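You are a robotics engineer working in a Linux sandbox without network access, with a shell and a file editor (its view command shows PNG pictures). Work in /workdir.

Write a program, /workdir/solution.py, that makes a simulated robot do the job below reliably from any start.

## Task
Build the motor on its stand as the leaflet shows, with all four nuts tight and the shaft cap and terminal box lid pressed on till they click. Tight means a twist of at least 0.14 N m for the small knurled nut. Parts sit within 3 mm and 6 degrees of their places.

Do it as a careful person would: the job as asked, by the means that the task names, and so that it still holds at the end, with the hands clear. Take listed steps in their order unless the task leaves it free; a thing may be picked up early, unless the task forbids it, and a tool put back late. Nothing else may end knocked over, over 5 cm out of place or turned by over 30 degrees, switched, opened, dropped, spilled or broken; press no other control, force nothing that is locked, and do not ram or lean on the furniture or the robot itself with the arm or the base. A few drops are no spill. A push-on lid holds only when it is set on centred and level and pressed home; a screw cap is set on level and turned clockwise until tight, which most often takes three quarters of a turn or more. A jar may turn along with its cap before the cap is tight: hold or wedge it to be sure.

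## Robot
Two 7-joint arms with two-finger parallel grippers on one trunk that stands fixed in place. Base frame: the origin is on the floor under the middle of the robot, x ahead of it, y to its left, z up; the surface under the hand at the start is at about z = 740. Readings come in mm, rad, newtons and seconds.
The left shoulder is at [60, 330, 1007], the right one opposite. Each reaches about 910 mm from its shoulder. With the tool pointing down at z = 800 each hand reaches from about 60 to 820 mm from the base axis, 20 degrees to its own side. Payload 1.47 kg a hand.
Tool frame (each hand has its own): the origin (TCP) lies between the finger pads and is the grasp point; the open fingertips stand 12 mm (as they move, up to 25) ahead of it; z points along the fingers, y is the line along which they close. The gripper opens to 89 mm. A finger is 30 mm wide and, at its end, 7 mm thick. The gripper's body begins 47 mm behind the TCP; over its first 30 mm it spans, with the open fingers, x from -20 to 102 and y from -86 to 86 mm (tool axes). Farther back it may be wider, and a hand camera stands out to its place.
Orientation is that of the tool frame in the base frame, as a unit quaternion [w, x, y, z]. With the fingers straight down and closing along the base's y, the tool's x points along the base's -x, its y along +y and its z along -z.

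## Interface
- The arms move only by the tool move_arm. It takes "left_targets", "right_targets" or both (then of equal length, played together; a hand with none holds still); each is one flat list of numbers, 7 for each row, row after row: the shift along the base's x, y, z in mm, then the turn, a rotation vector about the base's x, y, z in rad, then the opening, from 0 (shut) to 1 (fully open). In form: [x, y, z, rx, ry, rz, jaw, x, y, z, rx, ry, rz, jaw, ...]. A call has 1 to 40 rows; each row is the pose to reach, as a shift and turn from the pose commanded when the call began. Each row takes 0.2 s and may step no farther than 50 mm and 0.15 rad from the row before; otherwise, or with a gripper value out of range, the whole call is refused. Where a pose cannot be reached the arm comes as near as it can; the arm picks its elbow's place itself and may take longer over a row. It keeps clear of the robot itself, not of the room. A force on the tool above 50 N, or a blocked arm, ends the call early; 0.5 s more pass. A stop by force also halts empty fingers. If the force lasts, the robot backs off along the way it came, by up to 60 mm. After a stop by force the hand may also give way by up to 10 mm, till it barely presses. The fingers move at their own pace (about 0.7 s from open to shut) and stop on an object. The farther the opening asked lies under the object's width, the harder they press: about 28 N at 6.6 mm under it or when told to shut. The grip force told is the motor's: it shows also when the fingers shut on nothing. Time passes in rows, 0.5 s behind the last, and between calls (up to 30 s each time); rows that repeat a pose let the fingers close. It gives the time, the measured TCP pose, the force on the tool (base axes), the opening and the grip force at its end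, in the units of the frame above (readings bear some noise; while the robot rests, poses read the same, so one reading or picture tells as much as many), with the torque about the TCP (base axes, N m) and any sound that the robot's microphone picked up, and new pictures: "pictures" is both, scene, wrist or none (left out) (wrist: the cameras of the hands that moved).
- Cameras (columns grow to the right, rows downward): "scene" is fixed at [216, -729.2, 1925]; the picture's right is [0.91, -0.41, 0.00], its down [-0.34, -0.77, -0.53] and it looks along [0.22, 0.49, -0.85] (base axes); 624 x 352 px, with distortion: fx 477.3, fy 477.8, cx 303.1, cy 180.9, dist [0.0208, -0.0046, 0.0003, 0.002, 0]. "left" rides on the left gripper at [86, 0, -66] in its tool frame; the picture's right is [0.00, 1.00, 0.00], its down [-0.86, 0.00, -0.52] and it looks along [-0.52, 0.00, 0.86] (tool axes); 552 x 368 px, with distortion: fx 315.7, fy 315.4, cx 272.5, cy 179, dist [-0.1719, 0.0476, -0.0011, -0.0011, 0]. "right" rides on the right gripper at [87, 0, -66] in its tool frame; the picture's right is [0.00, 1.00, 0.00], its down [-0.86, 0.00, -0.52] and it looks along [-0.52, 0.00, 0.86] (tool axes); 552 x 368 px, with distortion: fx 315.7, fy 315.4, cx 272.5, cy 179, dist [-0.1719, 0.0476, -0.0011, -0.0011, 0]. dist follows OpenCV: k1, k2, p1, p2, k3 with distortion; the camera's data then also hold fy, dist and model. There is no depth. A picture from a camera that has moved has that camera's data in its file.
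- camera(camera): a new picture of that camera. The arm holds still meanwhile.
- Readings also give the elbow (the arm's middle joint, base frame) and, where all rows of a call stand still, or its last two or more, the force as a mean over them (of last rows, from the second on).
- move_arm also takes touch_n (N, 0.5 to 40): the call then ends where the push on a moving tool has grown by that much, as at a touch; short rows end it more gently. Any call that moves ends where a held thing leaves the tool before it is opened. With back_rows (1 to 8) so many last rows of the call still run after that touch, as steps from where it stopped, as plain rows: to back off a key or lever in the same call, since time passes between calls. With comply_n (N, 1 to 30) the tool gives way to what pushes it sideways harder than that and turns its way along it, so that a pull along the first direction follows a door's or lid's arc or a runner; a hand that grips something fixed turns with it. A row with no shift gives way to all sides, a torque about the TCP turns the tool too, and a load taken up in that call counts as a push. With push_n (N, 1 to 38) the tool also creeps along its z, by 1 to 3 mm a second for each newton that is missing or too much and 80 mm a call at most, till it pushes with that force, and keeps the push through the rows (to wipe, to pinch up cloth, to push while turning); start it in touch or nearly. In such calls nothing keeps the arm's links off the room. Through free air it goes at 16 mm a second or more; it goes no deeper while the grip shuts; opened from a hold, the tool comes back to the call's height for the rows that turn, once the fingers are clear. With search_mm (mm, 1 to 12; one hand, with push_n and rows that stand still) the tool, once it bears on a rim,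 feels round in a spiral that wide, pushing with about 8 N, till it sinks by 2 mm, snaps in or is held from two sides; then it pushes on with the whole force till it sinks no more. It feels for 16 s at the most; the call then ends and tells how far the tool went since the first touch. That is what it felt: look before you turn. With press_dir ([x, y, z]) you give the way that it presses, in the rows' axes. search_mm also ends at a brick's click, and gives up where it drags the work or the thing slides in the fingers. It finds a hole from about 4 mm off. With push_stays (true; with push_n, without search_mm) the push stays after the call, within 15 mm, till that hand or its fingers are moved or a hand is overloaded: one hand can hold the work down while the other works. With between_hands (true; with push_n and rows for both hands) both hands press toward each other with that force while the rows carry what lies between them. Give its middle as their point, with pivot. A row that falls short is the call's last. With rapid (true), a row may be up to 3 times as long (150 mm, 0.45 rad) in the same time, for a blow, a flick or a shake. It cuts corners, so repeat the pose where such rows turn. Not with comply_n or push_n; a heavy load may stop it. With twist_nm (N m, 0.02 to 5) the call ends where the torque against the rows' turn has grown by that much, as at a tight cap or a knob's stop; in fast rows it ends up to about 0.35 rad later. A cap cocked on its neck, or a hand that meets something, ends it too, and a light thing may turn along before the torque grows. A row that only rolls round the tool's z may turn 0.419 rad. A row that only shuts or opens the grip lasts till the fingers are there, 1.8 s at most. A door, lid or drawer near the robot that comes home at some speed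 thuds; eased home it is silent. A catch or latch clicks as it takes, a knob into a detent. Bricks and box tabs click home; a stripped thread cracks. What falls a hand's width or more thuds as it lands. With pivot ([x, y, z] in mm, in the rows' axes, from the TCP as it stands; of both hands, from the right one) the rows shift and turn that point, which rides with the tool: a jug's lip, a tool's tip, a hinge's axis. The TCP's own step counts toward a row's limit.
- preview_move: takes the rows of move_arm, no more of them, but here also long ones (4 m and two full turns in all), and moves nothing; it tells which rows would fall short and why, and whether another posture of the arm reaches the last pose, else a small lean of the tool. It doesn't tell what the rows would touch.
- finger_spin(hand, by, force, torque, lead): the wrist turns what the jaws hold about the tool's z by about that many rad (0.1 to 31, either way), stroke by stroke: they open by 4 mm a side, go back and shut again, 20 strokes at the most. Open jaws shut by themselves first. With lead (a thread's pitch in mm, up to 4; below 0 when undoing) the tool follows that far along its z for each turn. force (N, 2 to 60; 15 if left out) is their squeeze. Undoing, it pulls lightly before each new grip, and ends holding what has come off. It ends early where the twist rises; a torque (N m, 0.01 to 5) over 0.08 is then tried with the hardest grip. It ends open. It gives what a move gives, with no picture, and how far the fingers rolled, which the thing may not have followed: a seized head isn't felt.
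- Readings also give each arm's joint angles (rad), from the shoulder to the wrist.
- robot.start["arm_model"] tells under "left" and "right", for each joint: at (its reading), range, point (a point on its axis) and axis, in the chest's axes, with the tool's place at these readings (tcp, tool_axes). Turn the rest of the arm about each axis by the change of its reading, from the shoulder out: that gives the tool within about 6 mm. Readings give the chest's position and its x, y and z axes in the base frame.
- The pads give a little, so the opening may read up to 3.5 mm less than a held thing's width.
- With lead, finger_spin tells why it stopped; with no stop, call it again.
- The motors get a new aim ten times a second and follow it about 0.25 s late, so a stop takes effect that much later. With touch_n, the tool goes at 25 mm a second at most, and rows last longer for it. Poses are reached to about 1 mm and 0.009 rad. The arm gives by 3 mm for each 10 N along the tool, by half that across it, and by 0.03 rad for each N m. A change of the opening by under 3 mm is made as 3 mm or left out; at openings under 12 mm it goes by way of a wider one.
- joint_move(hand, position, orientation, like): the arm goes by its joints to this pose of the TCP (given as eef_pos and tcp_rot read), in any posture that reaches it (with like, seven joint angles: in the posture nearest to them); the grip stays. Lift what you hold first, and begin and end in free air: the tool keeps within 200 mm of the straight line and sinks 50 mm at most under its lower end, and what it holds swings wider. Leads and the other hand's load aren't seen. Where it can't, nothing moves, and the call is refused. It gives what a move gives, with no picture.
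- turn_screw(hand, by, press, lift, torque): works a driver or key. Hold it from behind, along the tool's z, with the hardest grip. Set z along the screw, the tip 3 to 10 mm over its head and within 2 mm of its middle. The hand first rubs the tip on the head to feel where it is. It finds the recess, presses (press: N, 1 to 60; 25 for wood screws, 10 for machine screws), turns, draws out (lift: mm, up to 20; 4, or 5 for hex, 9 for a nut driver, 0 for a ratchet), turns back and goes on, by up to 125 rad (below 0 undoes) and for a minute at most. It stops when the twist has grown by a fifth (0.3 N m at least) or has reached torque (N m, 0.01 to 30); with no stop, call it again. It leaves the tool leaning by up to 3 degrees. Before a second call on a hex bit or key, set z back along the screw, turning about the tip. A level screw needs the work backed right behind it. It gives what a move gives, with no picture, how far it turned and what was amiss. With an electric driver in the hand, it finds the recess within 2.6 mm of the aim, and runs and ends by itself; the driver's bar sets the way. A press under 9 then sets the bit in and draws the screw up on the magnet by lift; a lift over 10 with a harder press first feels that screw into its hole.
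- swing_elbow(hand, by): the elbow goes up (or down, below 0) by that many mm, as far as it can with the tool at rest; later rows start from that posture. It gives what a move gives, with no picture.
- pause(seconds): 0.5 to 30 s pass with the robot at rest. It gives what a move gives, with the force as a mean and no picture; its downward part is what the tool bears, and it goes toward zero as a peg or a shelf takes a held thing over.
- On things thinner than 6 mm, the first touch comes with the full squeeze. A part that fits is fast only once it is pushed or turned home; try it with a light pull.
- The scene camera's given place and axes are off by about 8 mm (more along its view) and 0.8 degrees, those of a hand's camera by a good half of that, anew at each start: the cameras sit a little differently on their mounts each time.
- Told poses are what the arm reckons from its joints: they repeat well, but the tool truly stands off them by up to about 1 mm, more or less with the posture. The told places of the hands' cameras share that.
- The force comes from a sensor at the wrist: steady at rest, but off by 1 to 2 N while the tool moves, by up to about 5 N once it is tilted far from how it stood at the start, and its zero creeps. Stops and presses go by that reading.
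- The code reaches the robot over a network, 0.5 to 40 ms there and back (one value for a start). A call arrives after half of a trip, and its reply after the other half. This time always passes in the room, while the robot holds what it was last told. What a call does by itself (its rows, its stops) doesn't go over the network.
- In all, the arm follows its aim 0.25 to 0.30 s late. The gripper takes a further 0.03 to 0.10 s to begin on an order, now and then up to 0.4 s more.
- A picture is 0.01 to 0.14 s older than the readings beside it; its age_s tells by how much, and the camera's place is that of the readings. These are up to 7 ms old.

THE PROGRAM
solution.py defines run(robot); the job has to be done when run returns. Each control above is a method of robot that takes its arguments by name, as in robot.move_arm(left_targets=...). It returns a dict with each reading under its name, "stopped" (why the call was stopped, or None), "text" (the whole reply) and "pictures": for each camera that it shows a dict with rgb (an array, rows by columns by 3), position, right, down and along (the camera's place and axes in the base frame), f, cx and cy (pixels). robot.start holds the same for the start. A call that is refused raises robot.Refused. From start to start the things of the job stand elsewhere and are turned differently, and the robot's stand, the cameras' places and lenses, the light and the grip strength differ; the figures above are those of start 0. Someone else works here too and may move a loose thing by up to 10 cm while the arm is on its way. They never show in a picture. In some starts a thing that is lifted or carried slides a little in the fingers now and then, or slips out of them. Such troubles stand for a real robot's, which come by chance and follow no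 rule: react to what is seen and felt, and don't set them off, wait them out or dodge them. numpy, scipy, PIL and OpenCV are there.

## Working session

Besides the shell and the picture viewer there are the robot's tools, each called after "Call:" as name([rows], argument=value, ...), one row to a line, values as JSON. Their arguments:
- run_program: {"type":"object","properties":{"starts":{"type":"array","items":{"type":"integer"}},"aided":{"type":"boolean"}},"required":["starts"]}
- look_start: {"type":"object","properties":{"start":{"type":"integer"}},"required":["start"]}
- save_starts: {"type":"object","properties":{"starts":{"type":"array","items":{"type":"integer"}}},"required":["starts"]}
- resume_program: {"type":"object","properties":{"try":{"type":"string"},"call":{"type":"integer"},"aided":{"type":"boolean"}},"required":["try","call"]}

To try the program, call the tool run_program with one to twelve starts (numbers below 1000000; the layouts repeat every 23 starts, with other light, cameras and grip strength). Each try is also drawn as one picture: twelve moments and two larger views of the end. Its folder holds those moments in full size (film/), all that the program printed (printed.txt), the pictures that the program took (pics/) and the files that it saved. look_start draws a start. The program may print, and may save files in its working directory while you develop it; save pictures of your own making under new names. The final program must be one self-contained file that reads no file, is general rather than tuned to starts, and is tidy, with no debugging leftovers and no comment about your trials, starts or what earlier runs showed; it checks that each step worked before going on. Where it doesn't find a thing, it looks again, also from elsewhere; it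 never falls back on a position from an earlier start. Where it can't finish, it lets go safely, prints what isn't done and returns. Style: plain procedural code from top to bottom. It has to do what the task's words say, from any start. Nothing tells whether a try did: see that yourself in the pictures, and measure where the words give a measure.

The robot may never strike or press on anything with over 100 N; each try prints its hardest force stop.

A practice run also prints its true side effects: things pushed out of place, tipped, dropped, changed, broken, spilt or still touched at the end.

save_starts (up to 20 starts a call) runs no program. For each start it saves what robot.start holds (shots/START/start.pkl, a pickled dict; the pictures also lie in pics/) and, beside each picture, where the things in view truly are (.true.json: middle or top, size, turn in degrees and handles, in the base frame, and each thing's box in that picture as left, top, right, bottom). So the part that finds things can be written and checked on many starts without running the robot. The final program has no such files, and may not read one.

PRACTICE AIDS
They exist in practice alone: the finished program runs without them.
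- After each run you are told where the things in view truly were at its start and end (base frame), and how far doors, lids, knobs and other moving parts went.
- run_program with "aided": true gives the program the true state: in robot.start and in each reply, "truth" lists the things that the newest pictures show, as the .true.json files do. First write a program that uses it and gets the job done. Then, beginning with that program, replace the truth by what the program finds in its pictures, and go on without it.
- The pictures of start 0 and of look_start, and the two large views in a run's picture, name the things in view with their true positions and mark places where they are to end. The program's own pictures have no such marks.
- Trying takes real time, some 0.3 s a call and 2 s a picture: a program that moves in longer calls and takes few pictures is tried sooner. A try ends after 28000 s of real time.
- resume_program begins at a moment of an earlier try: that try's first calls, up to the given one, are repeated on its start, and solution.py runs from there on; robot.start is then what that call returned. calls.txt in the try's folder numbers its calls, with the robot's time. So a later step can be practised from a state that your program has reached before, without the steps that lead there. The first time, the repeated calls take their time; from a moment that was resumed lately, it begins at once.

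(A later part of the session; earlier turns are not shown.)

```bash
cd /workdir; cat src/60_survey.py src/70_planning.py
```

```text
# ---------------------------------------------------------------- looking over the table

CELL = 4.0

# Places beside the stand to look at: ahead and to the hand's side of it, the hand's turn against the arm, its pitch.
SURVEYS = [[(-60, 220, 150, -15), (120, 230, 30, -10), (0, 380, 30, -20)],
           [(-180, 60, 200, -25), (-110, 320, 110, -20), (40, 400, 70, -15), (160, 60, 50, -10), (100, 220, 25, -5)]]


def look_at(name, target, distance, turned, pitch):
    """A view of target from about this distance, turn against the arm and pitch, as far as the arm allows."""
    options = []
    for a, b in grid(range(20, 341, 10), range(-30, 26, 5)):
        yaw = bearing(name, target) + SIDE[name] * a
        place = target - tool_axes(yaw, b) @ (CAMERA_PLACE + CAMERA_AXES[:, 2] * distance)
        cost = abs(a - turned) + 3 * abs(b - pitch) + 60 * strain(name, place, yaw, b)
        options.append((cost + 20 * max(0, TABLE + CARRY + 15 - place[2]), tuple(place), yaw, b))
    _, place, yaw, pitch = min(options)
    make_room(name)
    travel(name, within_reach(name, np.array(place), yaw, pitch), yaw, pitch, FULL_GAP)
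    return snap(name)


def meet_stand(name):
    """Finds the stand, if it isn't known yet, and calibrates this hand's camera on it. Gives the views taken."""
    for x, y in ((570, 40), (470, -60), (660, 120)):
        views = [look_at(name, np.array([x, y * SIDE[name], TABLE]), 450, 30, -12)]
        score, stand = (1.0, state["stand"]) if "stand" in state else find_stand(views)
        if score < 0.3:
            continue
        for turned, pitch in ((30, -10), (100, 0), (180, 0), (260, 0)):
            views.append(look_at(name, stand[0] + (0, 0, 55), 240, turned, pitch))
        for half_turn in (0, 180):
            hands[name]["mount"] = upright(0, 0, 0)
            found, share = calibrate(name, views, (stand[0], rz(half_turn) @ stand[1]), 2 if "stand" in state else 10)
            if share > 0.5:
                state["stand"] = found
                return views
        state.pop("stand", None)
    raise Trouble("the stand wasn't found")


def placed_at(step, z=None):
    return compose(state["stand"], upright(step.x, step.y, step.seat if z is None else z))


def motor():
    """Models and poses of the parts that are built in so far."""
    return [(MODEL[step.kind], placed_at(step)) for step in STEPS[:state["done"]]]


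def loose_things(but=None):
    return [(lying_model(part["kind"], part["pose"]), part["pose"]) for part in state["parts"] if part is not but] + state["supports"]


def heights_of(things, margin):
    """For each cell of the table's plan, how high these things reach there."""
    cells = state["cells"].reshape(-1, 3)
    heights = np.zeros(len(cells))
    for model, pose in things:
        near = np.flatnonzero(np.linalg.norm((cells - pose[0])[:, :2], axis=1) < 135 + margin)
        for solid in model:
            covered = near[hidden([solid], pose, cells[near] - (0, 0, 30), pose[0] + (0, 0, 1e6), -margin)]
            heights[covered] = np.maximum(heights[covered], pose[0][2] + solid[2][5] - TABLE)
    return heights.reshape(state["cells"].shape[:2])


def map_table(views):
    """Maps how high all else on the table may reach: up to where some view shows the bare table behind.
    Above a hand's width, only the leaflet is left, and that leans back."""
    cells = state["cells"] = plan_points((560, 0), (440, 640), CELL)
    heights, solid = np.zeros(cells.shape[:2]), np.ones(cells.shape[:2], bool)
    for z in range(0, 280, 20):
        solid &= seen_free(views, cells + (0, 0, z), 0) < 0.4
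        heights[solid] = z + 20
    heights[ndimage.binary_fill_holes(heights_of(loose_things() + [(MODEL["stand"], state["stand"])], 14) > 0)] = 0
    heights = ndimage.grey_opening(heights, 3)
    bare = ndimage.binary_opening(heights == 0, iterations=2)
    table = cv2.fillConvexPoly(np.zeros(bare.shape, np.uint8), cv2.convexHull(cv2.findNonZero(bare.astype(np.uint8))), 1)
    heights = np.minimum(heights, 90 + 2.5 * CELL * ndimage.distance_transform_edt(heights > 0))
    state.update(bare=bare, others=heights * ndimage.binary_erosion(table, iterations=3))


def is_clear(kind, foot):
    """Whether such a part would fit in here between the things that are known."""
    if (abs((foot - state["stand"][0]) @ state["stand"][1])[:2] < (106, 71)).all():
        return False
    return all(np.linalg.norm((foot - part["pose"][0])[:2]) > 0.8 * (PARTS[kind].radius + PARTS[part["kind"]].radius)
               for part in state["parts"])


def missing(kind):
    return sum(step.kind == kind for step in STEPS[state["done"]:]) - sum(part["kind"] == kind for part in state["parts"])


def add_parts(views, kinds, centre, half_sizes):
    """Adds to the known parts those of these kinds that are missing and show in the views."""
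    points = plan_points(centre, half_sizes, 2.0)
    free = seen_free(views, points, 0)
    for kind in filter(missing, kinds):
        found = []
        for score, foot in [spot for spot in spots_of(views, kind, points, free) if is_clear(kind, spot[1])][:missing(kind) + 2]:
            fits = [locate(view, kind, upright(*foot), 14, True) for view in best_views(views, kind, foot)[:2]]
            pose, quality = max(fits, key=lambda result: result[1])
            found.append((score * quality, quality, pose))
        for merit, quality, pose in sorted(found, key=lambda result: -result[0]):
            if missing(kind) and quality > 0.36 and merit > (0.08 if kind == "capacitor" else 0.18) and is_clear(kind, pose[0]):
                state["parts"].append(dict(kind=kind, pose=pose))


def look_around(name, plan):
    return [look_at(name, state["stand"][0] + (x, y * SIDE[name], 0), 400, turned, pitch) for x, y, turned, pitch in plan]


def take_stock(views):
    add_parts(views, LOOKS, (540, 0), (360, 580))
    map_table(views)


def survey():
    """Finds the stand and the parts; where one is missing, looks again from elsewhere."""
    views = []
    for name in hands:
        views += meet_stand(name) + look_around(name, SURVEYS[0])
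    take_stock(views)
    if any(map(missing, PARTS)):
        take_stock(views + [view for name in hands for view in look_around(name, SURVEYS[1])])


def look_for(name, kind, place):
    """Looks for a part near where it last was, and then all over the table."""
    target = np.r_[place[:2], TABLE]
    views, lacking = [], missing(kind)
    for turned, pitch in ((40, -15), (130, -5), (230, -15)):
        views.append(look_at(name, target, 380, turned, pitch))
        add_parts(views[-2:], [kind], target, (170, 170))
        if missing(kind) < lacking:
            return
    take_stock([view for name in hands for plan in SURVEYS for view in look_around(name, plan)])


# ---------------------------------------------------------------- choosing a hand and its pose

RELAY_COST = 60.0


def hand_points(gap):
    """Points on the undersides of the fingers, the gripper's body with its camera, and the wrist."""
    side = gap / 2 + 42
    solids = finger_model(gap) + [box(-24, 24, -side, side, 0, -47), box(20, 104, -48, 48, 0, -47)]
    solids += [box(-x, x, -y, y, 0, z) for z in (-80, -120, -170, -220) for x, y in ((46, 24), (24, 56))]
    return np.vstack([grid(*[np.linspace(a, b, int((b - a) / 12) + 2) for a, b in (size[0:2], size[2:4])], size[5:])
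                      for _, _, size in solids])


def obstacles(things):
    """Two maps of the heights to stay above: with a narrow berth, and with a wide one."""
    heights = np.maximum(state["others"], heights_of(things, 2))
    return [ndimage.maximum_filter(heights + extra * (heights > 0), size) for size, extra in ((3, 4), (9, 12))]


def crowding(points, maps):
    """How deep points lie in the obstacles."""
    row, column = np.clip(np.rint((points - state["cells"][0, 0])[:, :2] / CELL).astype(int), 0, np.subtract(maps[0].shape, 1)).T
    narrow, wide = (np.clip(heights[row, column] - np.maximum(points[:, 2] - TABLE, 0), 0, 20).sum() for heights in maps)
    return 12 * np.sqrt(narrow) + np.sqrt(wide)


def tool_place(tips, yaw, pitch, gap):
    """Where the TCP is when the fingertips are at this place."""
    return tips - tip_reach(gap) * tool_axes(yaw, pitch)[:, 2]


def awkward(name, tips, yaw, pitch, gap, lift, maps):
    """How bad it is to go down to this pose from lift above it."""
    if gap not in state["hand points"]:
        state["hand points"][gap] = hand_points(gap)
    place = tool_place(tips, yaw, pitch, gap)
    points = state["hand points"][gap] @ tool_axes(yaw, pitch).T + place
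    return 8 * strain(name, place + (0, 0, lift), yaw, pitch) + crowding(points, maps)


def turning(name, place, yaw):
    """A small cost for turning the wrist from where it is."""
    hand = hands[name]
    return abs(yaw - bearing(name, place) - hand["yaw"] + bearing(name, hand["p"])) / 30


def way_in(name, step, pitch, maps):
    """How awkward it is for this hand to set the step's part in, and its best yaw for that."""
    part = PARTS[step.kind]
    low = max(step.seat, step.caught - 4)
    tips = placed_at(step, low + part.tips)[0]
    yaws = [wrist_yaw(name, tips, heading(state["stand"][1][:, 0]) + yaw) for yaw in step.yaws]
    yaws = yaws or [bearing(name, tips) + 184 * SIDE[name] + 148]
    return min((awkward(name, tips, yaw, pitch, part.width + 7, step.hover - low, maps) + turning(name, tips, yaw), yaw)
               for yaw in yaws)


def open_gap(kind):
    return min(PARTS[kind].width + 10, FULL_GAP)


def grip_tips(part, pitch):
    """Where the fingertips go to take a loose part; slanted, their corner must clear the table."""
    tips = part["pose"][0] + (0, 0, PARTS[part["kind"]].tips)
    return np.r_[tips[:2], max(tips[2], TABLE + 0.8 + 15 * abs(np.sin(np.radians(pitch))))]


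def plan_grasp(part, step):
    """The hand, yaw and pitch to take a part with, and whether that hand can set it in so."""
    kind, foot = part["kind"], part["pose"][0]
    around = loose_things(part)
    at_stand, at_part = obstacles(around), obstacles(around + motor() + [(MODEL["stand"], state["stand"])])
    own = heading(part["pose"][1][:, 0])
    yaws = own + np.array(QUARTERS if kind in SQUARE else ANY)
    if kind == "washer" and foot[2] > TABLE + 5:
        yaws = own + np.array([78, 90, 102, 258, 270, 282])
    options = []
    for name in hands:
        for pitch in (0, 5, -5, 10, -10, 15, -15, 20, -20):
            setting = way_in(name, step, pitch, at_stand)[0] if abs(pitch) <= PARTS[kind].pitch else np.inf
            onward = setting if kind == "rotor" else min(setting, RELAY_COST * (1 + 4 * (kind == "washer")))
            for yaw in (wrist_yaw(name, foot, yaw) for yaw in yaws):
                cost = awkward(name, grip_tips(part, pitch), yaw, pitch, open_gap(kind), 55, at_part)
                cost += onward + 1.5 * abs(pitch) + turning(name, foot, yaw) + np.linalg.norm(foot - shoulder(name)) / 50
                options.append((cost, name, yaw, pitch, onward == setting))
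    return min(options)[1:]


def plan_set_down(name, step, pitch):
    """A free spot for the held part, from which a hand can take it straight to the stand, and the yaw there."""
    part = PARTS[step.kind]
    around = loose_things()
    setter = min(hands, key=lambda other: way_in(other, step, 0, obstacles(around))[0] - 20 * (other == name))
    maps = obstacles(around + motor() + [(MODEL["stand"], state["stand"])])
    room = ndimage.distance_transform_edt((maps[0] == 0) & state["bare"]) * CELL - part.radius
    cost = 400 / np.clip(room, 0.1, 70) + np.linalg.norm(state["cells"] - hands[name]["p"], axis=2) / 150
    for other in (name, setter):
        distance = np.linalg.norm((state["cells"] - shoulder(other))[..., :2], axis=2)
        cost += np.maximum(abs(distance - 490) - 170, 0) + np.maximum(-SIDE[other] * state["cells"][..., 1] - 220, 0)
    spot = state["cells"].reshape(-1, 3)[cost.argmin()]
    tips = spot + (0, 0, part.tips)
    return spot, min((wrist_yaw(name, spot, yaw) for yaw in ANY),
                     key=lambda yaw: awkward(name, tips, yaw, pitch, open_gap(step.kind), 55, maps) + turning(name, spot, yaw))
```

```bash
cd /workdir; cat src/80_handling.py src/90_job.py src/dev.py; cat tmp/mk.sh tmp/sumlog.py tmp/rep.py
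```

```text
# ---------------------------------------------------------------- taking and setting in the parts

def approach(step):
    """Brings a hand over the step's part, and looks until the part lies where the hand expects it."""
    kind = step.kind
    for _ in range(7):
        if not any(part["kind"] == kind for part in state["parts"]):
            take_stock([view for name in hands for plan in SURVEYS for view in look_around(name, plan)])
        parts = [part for part in state["parts"] if part["kind"] == kind]
        if not parts:
            break
        part = min(parts, key=lambda part: np.linalg.norm(part["pose"][0] - state["stand"][0]) - 1000 * part.get("begun", 0))
        part["begun"] = True
        name, yaw, pitch, direct = plan_grasp(part, step)
        make_room(name)
        gap = min(max(2 * PARTS[kind].radius + 10, open_gap(kind)), 60 if kind != "stator" else FULL_GAP)
        above = part["pose"][0] + (0, 0, PARTS[kind].height + 30)
        travel(name, within_reach(name, tool_place(above, yaw, pitch, gap), yaw, pitch), yaw, pitch, gap)
        pose, quality = locate(snap(name), kind, part["pose"], 12)
        if quality < 0.4:
            state["parts"] = [other for other in state["parts"] if other is not part]
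            look_for(name, kind, part["pose"][0])
            continue
        off, turned = np.linalg.norm(pose[0] - part["pose"][0]), turn_vector(pose[1] @ part["pose"][1].T)[2]
        part["pose"] = pose
        if off < 4 and abs(turned) < 0.1:
            return part, name, yaw + np.degrees(turned), pitch, direct
    raise Trouble("the %s wasn't found" % kind)


def grasp(name, part, yaw, pitch):
    """Goes down round a loose part by touch, grips it and lifts it."""
    hand, kind = hands[name], part["kind"]
    size = PARTS[kind]
    place = tool_place(grip_tips(part, pitch), yaw, pitch, size.width)
    move(name, gap=open_gap(kind))
    settle(name, place + (0, 0, size.height - size.tips + 10), yaw, pitch)
    move(name, [(place, yaw, pitch)], touch_n=6)
    if hand["p"][2] > place[2] + 2.5:
        raise Trouble("the fingers met something beside the %s" % kind)
    move(name, gap=size.width - size.squeeze, rest=2)
    if not -4 < hand["gap"] - size.width < 2.2:
        raise Trouble("the fingers didn't get hold of the %s" % kind)
    place, axes = compose(invert((hand["p"], hand["R"])), part["pose"])
    hand.update(held=(place * (1, 0, 1), axes), kind=kind)
    state["parts"] = [other for other in state["parts"] if other is not part]
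    if len(lying_model(kind, part["pose"])) > len(MODEL[kind]):
        state["supports"].append((MODEL[SUPPORT[kind][0]], part["pose"]))
    rise(name, 55 if kind == "rotor" else 35)


def level_pitch(name):
    """The pitch at which the held part is upright."""
    up = hands[name]["held"][1][:, 2]
    return np.degrees(np.arctan2(-up[0], -up[2]))


def place_for(name, foot, yaw, pitch):
    """Where the TCP is when the held part's foot is at this place."""
    return foot - tool_axes(yaw, pitch) @ hands[name]["held"][0]


def foot_height(name):
    return held_pose(name)[0][2] - TABLE


def lower(name, z, push):
    """Lowers the held part till its foot is at z or meets something. Gives the height that it got to."""
    check_hold(name, shift(name, (0, 0, z - foot_height(name)), touch_n=push, step=4))
    return foot_height(name)


def let_go(name, by):
    hand = hands[name]
    move(name, gap=hand["gap"] + 8, rest=2)
    hand["held"] = None
    rise(name, by)


def set_down(name, step):
    """Puts the held part on the table, to be taken again."""
    pitch = level_pitch(name)
    spot, yaw = plan_set_down(name, step, pitch)
    travel(name, place_for(name, spot + (0, 0, 25), yaw, pitch), yaw, pitch)
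    lower(name, -8, 4)
    foot, axes = held_pose(name)
    state["parts"].append(dict(kind=step.kind, pose=upright(*foot[:2], TABLE, heading(axes[:, 0])), begun=True))
    let_go(name, PARTS[step.kind].height - PARTS[step.kind].tips + 25)


def measure_hold(name, view):
    """Finds the part in the fingers anew. Gives how far it has slid in them."""
    hand = hands[name]
    kind, axes = hand["kind"], view["tool"][1]
    pivot, square = PARTS[kind].tips + 3, kind in SQUARE
    expected = compose(view["tool"], hand["held"])
    pose, share = fit([view], MODEL[kind], expected, (0.1 if kind == "rotor" else 1, 0.3, 0.1, 0, 0, square), (), axes, pivot)
    steps = np.arange(-10, 10.1)
    slid = search(view, MODEL[kind], expected, grid(steps, [0], steps, [0], range(-16, 17, 2), [0]), axes, pivot)
    slid, slid_share = fit([view], MODEL[kind], slid, (1, 0.3, 1, 0, 2, square), (), axes, pivot)
    moved = slid_share > share + 0.2
    hand["held"] = compose(invert(view["tool"]), slid if moved else pose)
    return np.linalg.norm(slid[0] - expected[0]) + lean_of(expected[1].T @ slid[1]) / 2 if moved else 0.0


def follow_stand(view, others):
    """Fits the stand's pose anew, for this hand and posture."""
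    steps = np.arange(-4, 4.1)
    crept = search(view, MODEL["stand"], state["stand"], grid(steps, steps, [0], [0], [0], steps / 2), others=others)
    (stand, share), (crept, crept_share) = (fit([view], MODEL["stand"], pose, (1, 1, 0, 0, 0, 0.5), others)
                                            for pose in (state["stand"], crept))
    state["stand"] = crept if crept_share > share + 0.08 else stand


def line_up(name, step, yaw):
    """Brings the held part over its place, looks at both, and lines them up."""
    hand = hands[name]
    pitch = level_pitch(name)
    travel(name, place_for(name, placed_at(step, step.hover)[0], yaw, pitch), yaw, pitch)
    view = snap(name)
    slid = measure_hold(name, view)
    follow_stand(view, motor() + [(MODEL[step.kind], held_pose(name))])
    if slid > 2.5 and step.kind not in SUPPORT:
        raise Trouble("the %s has slid in the fingers" % step.kind)
    if step.kind in SQUARE:
        yaw = hand["yaw"] + wrap(heading(state["stand"][1][:, 0]) - heading(held_pose(name)[1][:, 0]), 90)
    pitch = level_pitch(name)
    settle(name, place_for(name, placed_at(step, step.hover - 4)[0], yaw, pitch), yaw, pitch)


def press_home(name, step):
    """Presses a part on, harder each time, till it clicks."""
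    for push in (12, 20, 28):
        if not state["clicked"]:
            lower(name, step.seat - 10, push)
    return state["clicked"]


def start_thread(name, step):
    """Gives the nut its first turn under a light push. True if it then holds against a pull."""
    check_hold(name, roll(name, -296, push_n=4))
    reply = shift(name, (0, 0, 4), touch_n=5, step=1)
    check_hold(name, reply)
    return bool(reply["stopped"])


def screw_down(name, step):
    """Runs the nut down stroke by stroke and tightens it."""
    hand, width = hands[name], PARTS["nut"].width
    hand["held"] = None
    for stroke in range(11):
        roll(name, 296, before=width + 8.5)
        if stroke == 0:
            settle(name, tool_place(placed_at(step, 123)[0], 0, 0, width), hand["yaw"], 0)
        if roll(name, -296, before=width - 3.6, twist_nm=0.08)["stopped"]:
            break
    for torque in (0.22, 0.22, 0.18):
        if "torque" in (call("finger_spin", hand=name, by=6.0, lead=1.0, torque=torque)["stopped"] or ""):
            hand["jaw"] = hand["gap"] / FULL_GAP
            return
    raise Trouble("a nut didn't come tight")


def set_in(name, step):
    """Lowers the held part into its place by touch, makes it fast and lets go of it."""
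    part = PARTS[step.kind]
    for _ in range(3):
        line_up(name, step, way_in(name, step, level_pitch(name), obstacles(loose_things()))[1])
        state["clicked"] = False
        caught = lower(name, step.seat - 4, step.push) < step.caught
        if caught and step.kind == "nut":
            caught = start_thread(name, step)
        if step.kind in ("cap", "lid") and (caught or state["clicked"]):
            caught = press_home(name, step)
        if caught:
            break
        rise(name, step.hover - foot_height(name))
    else:
        raise Trouble("the %s doesn't go in" % step.kind)
    by = max(step.hover + part.tips, step.seat + part.height + 25) - foot_height(name) - part.tips
    if step.kind == "nut":
        screw_down(name, step)
    let_go(name, by)


def is_seated(name, step):
    """Whether a picture shows the step's part level and at its height."""
    view, model, goal = snap(name), MODEL[step.kind], placed_at(step)
    others = motor() + [(MODEL["stand"], state["stand"])]
    pose = search(view, model, goal, grid([0], [0], np.arange(-2, 14, 0.5), [0], [0], [0]), others=others)
    pose, share = fit([view], model, pose, (0.3, 0.3, 2, 3, 3, 2 * (step.kind in SQUARE)), others)
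    return abs(pose[0][2] - goal[0][2]) < 2.5 and lean_of(pose[1]) < 6 and share > 0.3


def draw_stand_near():
    """Slides the stand a little toward an arm if its far studs are out of reach."""
    stand = state["stand"]
    places = [placed_at(step, step.hover + PARTS[step.kind].tips + 25)[0] for step in STEPS if not PARTS[step.kind].pitch]
    beyond = max(min(stretch(name, place, 0, 0) for name in hands) for place in places) - REACH
    if beyond < 3:
        return
    name = min(hands, key=lambda name: stretch(name, stand[0], 0, 0))
    maps = obstacles(loose_things())
    base = grid(np.linspace(-100, 100, 41), np.linspace(-65, 65, 27), [0]) @ stand[1].T + stand[0]
    inward = unit((shoulder(name) - stand[0]) * (1, 1, 0))
    ways = [length * rz(angle) @ inward for length, angle in grid(range(6, 41, 2), range(-30, 31, 10))]
    way = min(ways, key=lambda way: 10 * abs(beyond + 8 - way @ inward) + crowding(base + way, [maps[0], 0 * maps[0]]))
    yaw = way_in(name, STEPS[0], 0, maps)[1]
    make_room(name)
    travel(name, tool_place(stand[0] + (0, 0, 85), yaw, 0, 40), yaw, 0, 47)
    follow_stand(snap(name), ())
    settle(name, tool_place(state["stand"][0] + (0, 0, 68), yaw, 0, 40), yaw, 0)
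    if not shift(name, (0, 0, -17), touch_n=6)["stopped"]:
        move(name, gap=30, rest=2)
        start = hands[name]["p"]
        shift(name, way, touch_n=30, step=4)
        state["stand"] = state["stand"][0] + (hands[name]["p"] - start) * (1, 1, 0), state["stand"][1]
        move(name, gap=47, rest=2)
    rise(name, 34)
    follow_stand(snap(name), ())


# ---------------------------------------------------------------- the job

def recover(step):
    """After a step that went wrong: frees the hands, and looks for a part that has fallen."""
    for name, hand in hands.items():
        if hand["held"]:
            set_down(name, step)
        elif hand["p"][2] < TABLE + CARRY:
            move(name, gap=hand["gap"] + 8, rest=2)
            rise(name, 50)
    fallen = state.pop("fallen", None)
    if fallen:
        name = min(hands, key=lambda name: stretch(name, fallen["pose"][0], 0, 0))
        look_for(name, fallen["kind"], fallen["pose"][0])


def do_step(step):
    problem = Trouble("the %s didn't get to the stand" % step.kind)
    for _ in range(6):
        try:
            part, name, yaw, pitch, direct = approach(step)
            grasp(name, part, yaw, pitch)
            if not direct:
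                set_down(name, step)
                continue
            set_in(name, step)
            is_seated(name, step)
            return
        except Trouble as trouble:
            problem = trouble
            recover(step)
    raise problem


def begin(robot):
    state.clear()
    state.update({"robot": robot, "done": 0, "parts": [], "supports": [], "hand points": {}})
    for name in ("right", "left"):
        hands[name] = dict(offset=np.zeros(3), aim=tool_axes(0, 0), yaw=0.0, pitch=0.0, jaw=1.0, held=None,
                           mount=upright(0, 0, 0))
    read(robot.start)
    for name in hands:
        park(name, anew=True)
    survey()
    draw_stand_near()


def run(robot):
    try:
        begin(robot)
        for step in STEPS[state["done"]:]:
            do_step(step)
            state["done"] += 1
    except (Trouble, robot.Refused) as trouble:
        print("Not done: %s (%s)." % (", ".join(step.kind for step in STEPS[state["done"]:]), trouble))
    for name in hands:
        park(name)


# ---- development hooks
import pickle, os, sys, time, glob, traceback
np.set_printoptions(suppress=True, precision=1, linewidth=200)
cv2.setNumThreads(1)
DEV=dict(calls=0,truth=[],t=0.,wall=time.time(),n=0)
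NAMES={'motor flange stand':'stand','preload washer':'washer','ball bearing':'bearing','fan motor stator':'stator','cage rotor':'rotor','brass spacer':'spacer','rear end shield':'shield','shaft seal':'seal','cooling fan':'fan','run capacitor':'capacitor','small knurled nut':'nut','terminal box lid':'lid','shaft cap':'cap'}
LOG=open('log.txt','w',buffering=1);os.makedirs('dbg',exist_ok=True)
def log(*a): print(f"[{DEV['calls']} t{DEV['t']:.0f} w{time.time()-DEV['wall']:.0f}]",*a,file=LOG)
def who(depth=2):
    f=sys._getframe(depth);out=[]
    while f and len(out)<2:
        n=f.f_code.co_name
        if n not in('call','move','shift','g','w','<listcomp>','<genexpr>','fit_','snap','snap_'): out.append(n)
        f=f.f_back
    return '<'.join(out)
def extra(r):
    return ' | '.join(l for l in r['text'].split('\n') if not any(k in l for k in('_eef_pos','_tcp_rot','_joint angles','_elbow','chest','_force:','_ft_torque','_finger_gap','joints allow','time_s','mean force')))[:260]
class Wrap:
    def __init__(s, robot): s.r=robot; s.start=robot.start; s.Refused=robot.Refused
    def __getattr__(s, k):
        f=getattr(s.r,k)
        def g(**kw):
            try: r=f(**kw)
            except Exception as e: log('REFUSED',k,who(1),e);raise
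            DEV['calls']+=1;DEV['t']=r.get('time_s',DEV['t'])
            if r.get('truth'): DEV['truth']=r['truth']
            if k!='camera':
                n=kw.get('hand') or ('left' if 'left_targets' in kw else 'right');p=np.array(r[n+'_eef_pos']);gap=r[n+'_finger_gap']
                read(r);log(n[0].upper(),who(1),k if k!='move_arm' else len(kw[n+'_targets'])//7,'p',p,f"tip {p[2]-TABLE-tip_reach(gap):.1f} yaw {hands[n]['yaw']:.0f}/{hands[n]['pitch']:.0f} gap {gap} {r[n+'_gripper_force']:.0f}N F",np.array(r[n+'_force']),'T',r[n+'_ft_torque'],'j1,7',np.array(r[n+'_joint angles'])[[0,6]],extra(r))
            return r
        return g
def overlay(tag,view,model,pose,others):
    u=edges_in(view,model,pose,others)[1];sc=2
    im=cv2.resize(view['rgb'][:,:,::-1],None,fx=sc,fy=sc,interpolation=cv2.INTER_CUBIC)
    for q in u: cv2.circle(im,tuple(int(t) for t in ((q+.5)*sc-.5)*16),7,(0,255,255),-1,cv2.LINE_AA,4)
    DEV['n']+=1;cv2.imwrite(f"dbg/{DEV['calls']:04d}_{tag}_{DEV['n']}.jpg",im[::-1,::-1])
def kind_of(model): return next((k for k,m in MODEL.items() if m[0] is model[0]),'?')
def truth_near(kind,p):
    T=[t for t in DEV['truth'] if NAMES.get(t['name'])==kind]
    if not T: return ''
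    t=min(T,key=lambda t:np.linalg.norm((t['centre']-p)[:2]))
    return f"TRUE-est {(t['centre']-p)[:2]} z {t['foot_top_z'][0]-TABLE:.0f} tilt {t['tilt']} yaw {t['yaw']}"
_fit=fit
def fit_(views,model,pose,spread,others=(),*a,**k):
    out,share=_fit(views,model,pose,spread,others,*a,**k);w=who(1);kind=kind_of(model)
    if 'add_parts' not in w:
        v=views[0];off=np.array([2.1,0,0])*(kind=='stand')
        log(f"  fit {w} {kind} q {share:.2f} n {len(edges_in(v,model,out,others)[0])} moved(tool)",(out[0]-pose[0])@v['tool'][1],f"z {out[0][2]-TABLE:.1f} lean {lean_of(out[1]):.1f} yaw {heading(out[1][:,0]):.1f} at",out[0][:2],'intool',compose(invert(v['tool']),out)[0] if 'hold' in w else '',f"col {colour_share(v,kind,out,others):.2f}" if kind in LOOKS else '',truth_near(kind,out[0]+out[1]@off))
        overlay(w.split('<')[0]+'_'+kind,v,model,out,others)
    return out,share
fit=fit_
_snap=snap
def snap_(name):
    v=_snap(name);h=hands[name]
    pickle.dump(dict(view={k:x for k,x in v.items() if k not in('rgb','image')},png=cv2.imencode('.png',v['rgb'])[1],hand=h,truth=DEV['truth'],who=who(1),
        state={k:state.get(k) for k in('stand','done','parts','supports')}),open(f"dbg/{DEV['calls']:04d}.pkl",'wb'))
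    return v
snap=snap_
def traced(fn,show):
    def w(*a,**k):
        try: out=fn(*a,**k)
        except Trouble as e: log('!!',fn.__name__,'TROUBLE',e);raise
        log('**',fn.__name__,show(out,*a));return out
    return w
plan_grasp=traced(plan_grasp,lambda o,p,s:f"{p['kind']} {p['pose'][0]} -> {o[0]} {o[1]:.0f} {o[2]} {o[3]}")
plan_set_down=traced(plan_set_down,lambda o,*a:o)
calibrate=traced(calibrate,lambda o,n,*a:f"{n} {o[0][0]} {heading(o[0][1][:,0]):.1f} q {o[1]:.2f} {hands[n]['mount'][0]}")
find_stand=traced(find_stand,lambda o,*a:round(o[0],2))
add_parts=traced(add_parts,lambda o,*a:' '.join(f"{p['kind']}{p['pose'][0][:2].round()}" for p in state['parts'])+' MISSING '+str([k for k in PARTS if missing(k)]))
is_seated=traced(is_seated,lambda o,n,s:f"{s.kind} {o}")
measure_hold=traced(measure_hold,lambda o,*a:f"slid {o:.1f}")
lower=traced(lower,lambda o,n,z,f:f"{hands[n]['kind']} foot {o:.1f}")
approach=traced(approach,lambda *a:'');grasp=traced(grasp,lambda *a:'');set_in=traced(set_in,lambda *a:'');set_down=traced(set_down,lambda *a:'');recover=traced(recover,lambda *a:'')
_do_step=do_step
def do_step(step):
    pickle.dump(dict(hands=hands,state={k:v for k,v in state.items() if k!='robot'},calls=DEV['calls']),open(f"ck_{DEV['t']:.1f}.pkl",'wb'))
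    log('=== STEP',state['done'],step.kind);_do_step(step)
_begin=begin
def begin(robot):
    if robot.start['time_s']<1: return _begin(robot)
    start=os.getcwd().split('_start')[-1]
    d=pickle.load(open(sorted(glob.glob(f"/workdir/runs/*_start{start}/ck_{robot.start['time_s']:.1f}.pkl"))[0],'rb'))
    hands.update(d['hands']);state.update(d['state'],robot=robot);DEV.update(calls=d['calls'],t=robot.start['time_s']);read(robot.start)
_run=run
def run(robot):
    try: _run(Wrap(robot))
    except Exception: log(traceback.format_exc());print('CRASH',traceback.format_exc()[-200:])
    log('END',state.get('done'))
#!/bin/bash
cd /workdir/src; cat "$@" > /workdir/solution.py; python3 -m py_compile /workdir/solution.py
import sys,re,glob
for d in sorted(glob.glob(f'/workdir/runs/{sys.argv[1]}_start*')):
    out=[];seen=set()
    for l in open(d+'/log.txt'):
        c=re.match(r'\[(\d+)',l);c=c.group(1) if c else ''
        if '=== STEP' in l: out.append('|'+l.split()[-1][:4])
        elif 'TROUBLE' in l:
            t=l.split('TROUBLE')[1].strip().replace('the ','').replace(' in fingers','').replace("hand didn't get to where it was sent","short");out.append(f'[{c} {t}]')
        elif 'is_seated' in l and 'False' in l: out.append(f'({c} unseated)')
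        elif 'look_at' in l and 'STEP' not in l and out and out[-1]!='L': out.append('L')
        elif 'plan_grasp' in l and l.strip().endswith('False'): out.append('relay')
        elif 'Traceback' in l or 'REFUSED' in l: out.append('CRASH '+l[:80])
        elif ' END ' in l: out.append(l.strip())
        if 'heard' in l and 'snap' not in l: out.append(f"<{c} {l.split('heard')[1].strip()[:20]}>")
    print(d.split('start')[-1],' '.join(out))
from ds import *
np.set_printoptions(suppress=True,precision=2,linewidth=200)
g=lib(sorted(glob.glob('/workdir/src/[0-9]*.py')));globals().update({k:v for k,v in g.items() if not k.startswith('__')})
def restore(f):
    d=pickle.load(open(f,'rb'));v=d['view'];v['rgb']=cv2.imdecode(d['png'],1);v['image']=cv2.GaussianBlur(v['rgb'].astype(np.float32),(0,0),0.6)
    hands[v['name']]=d['hand'];state.update(d['state']);return v,d
```

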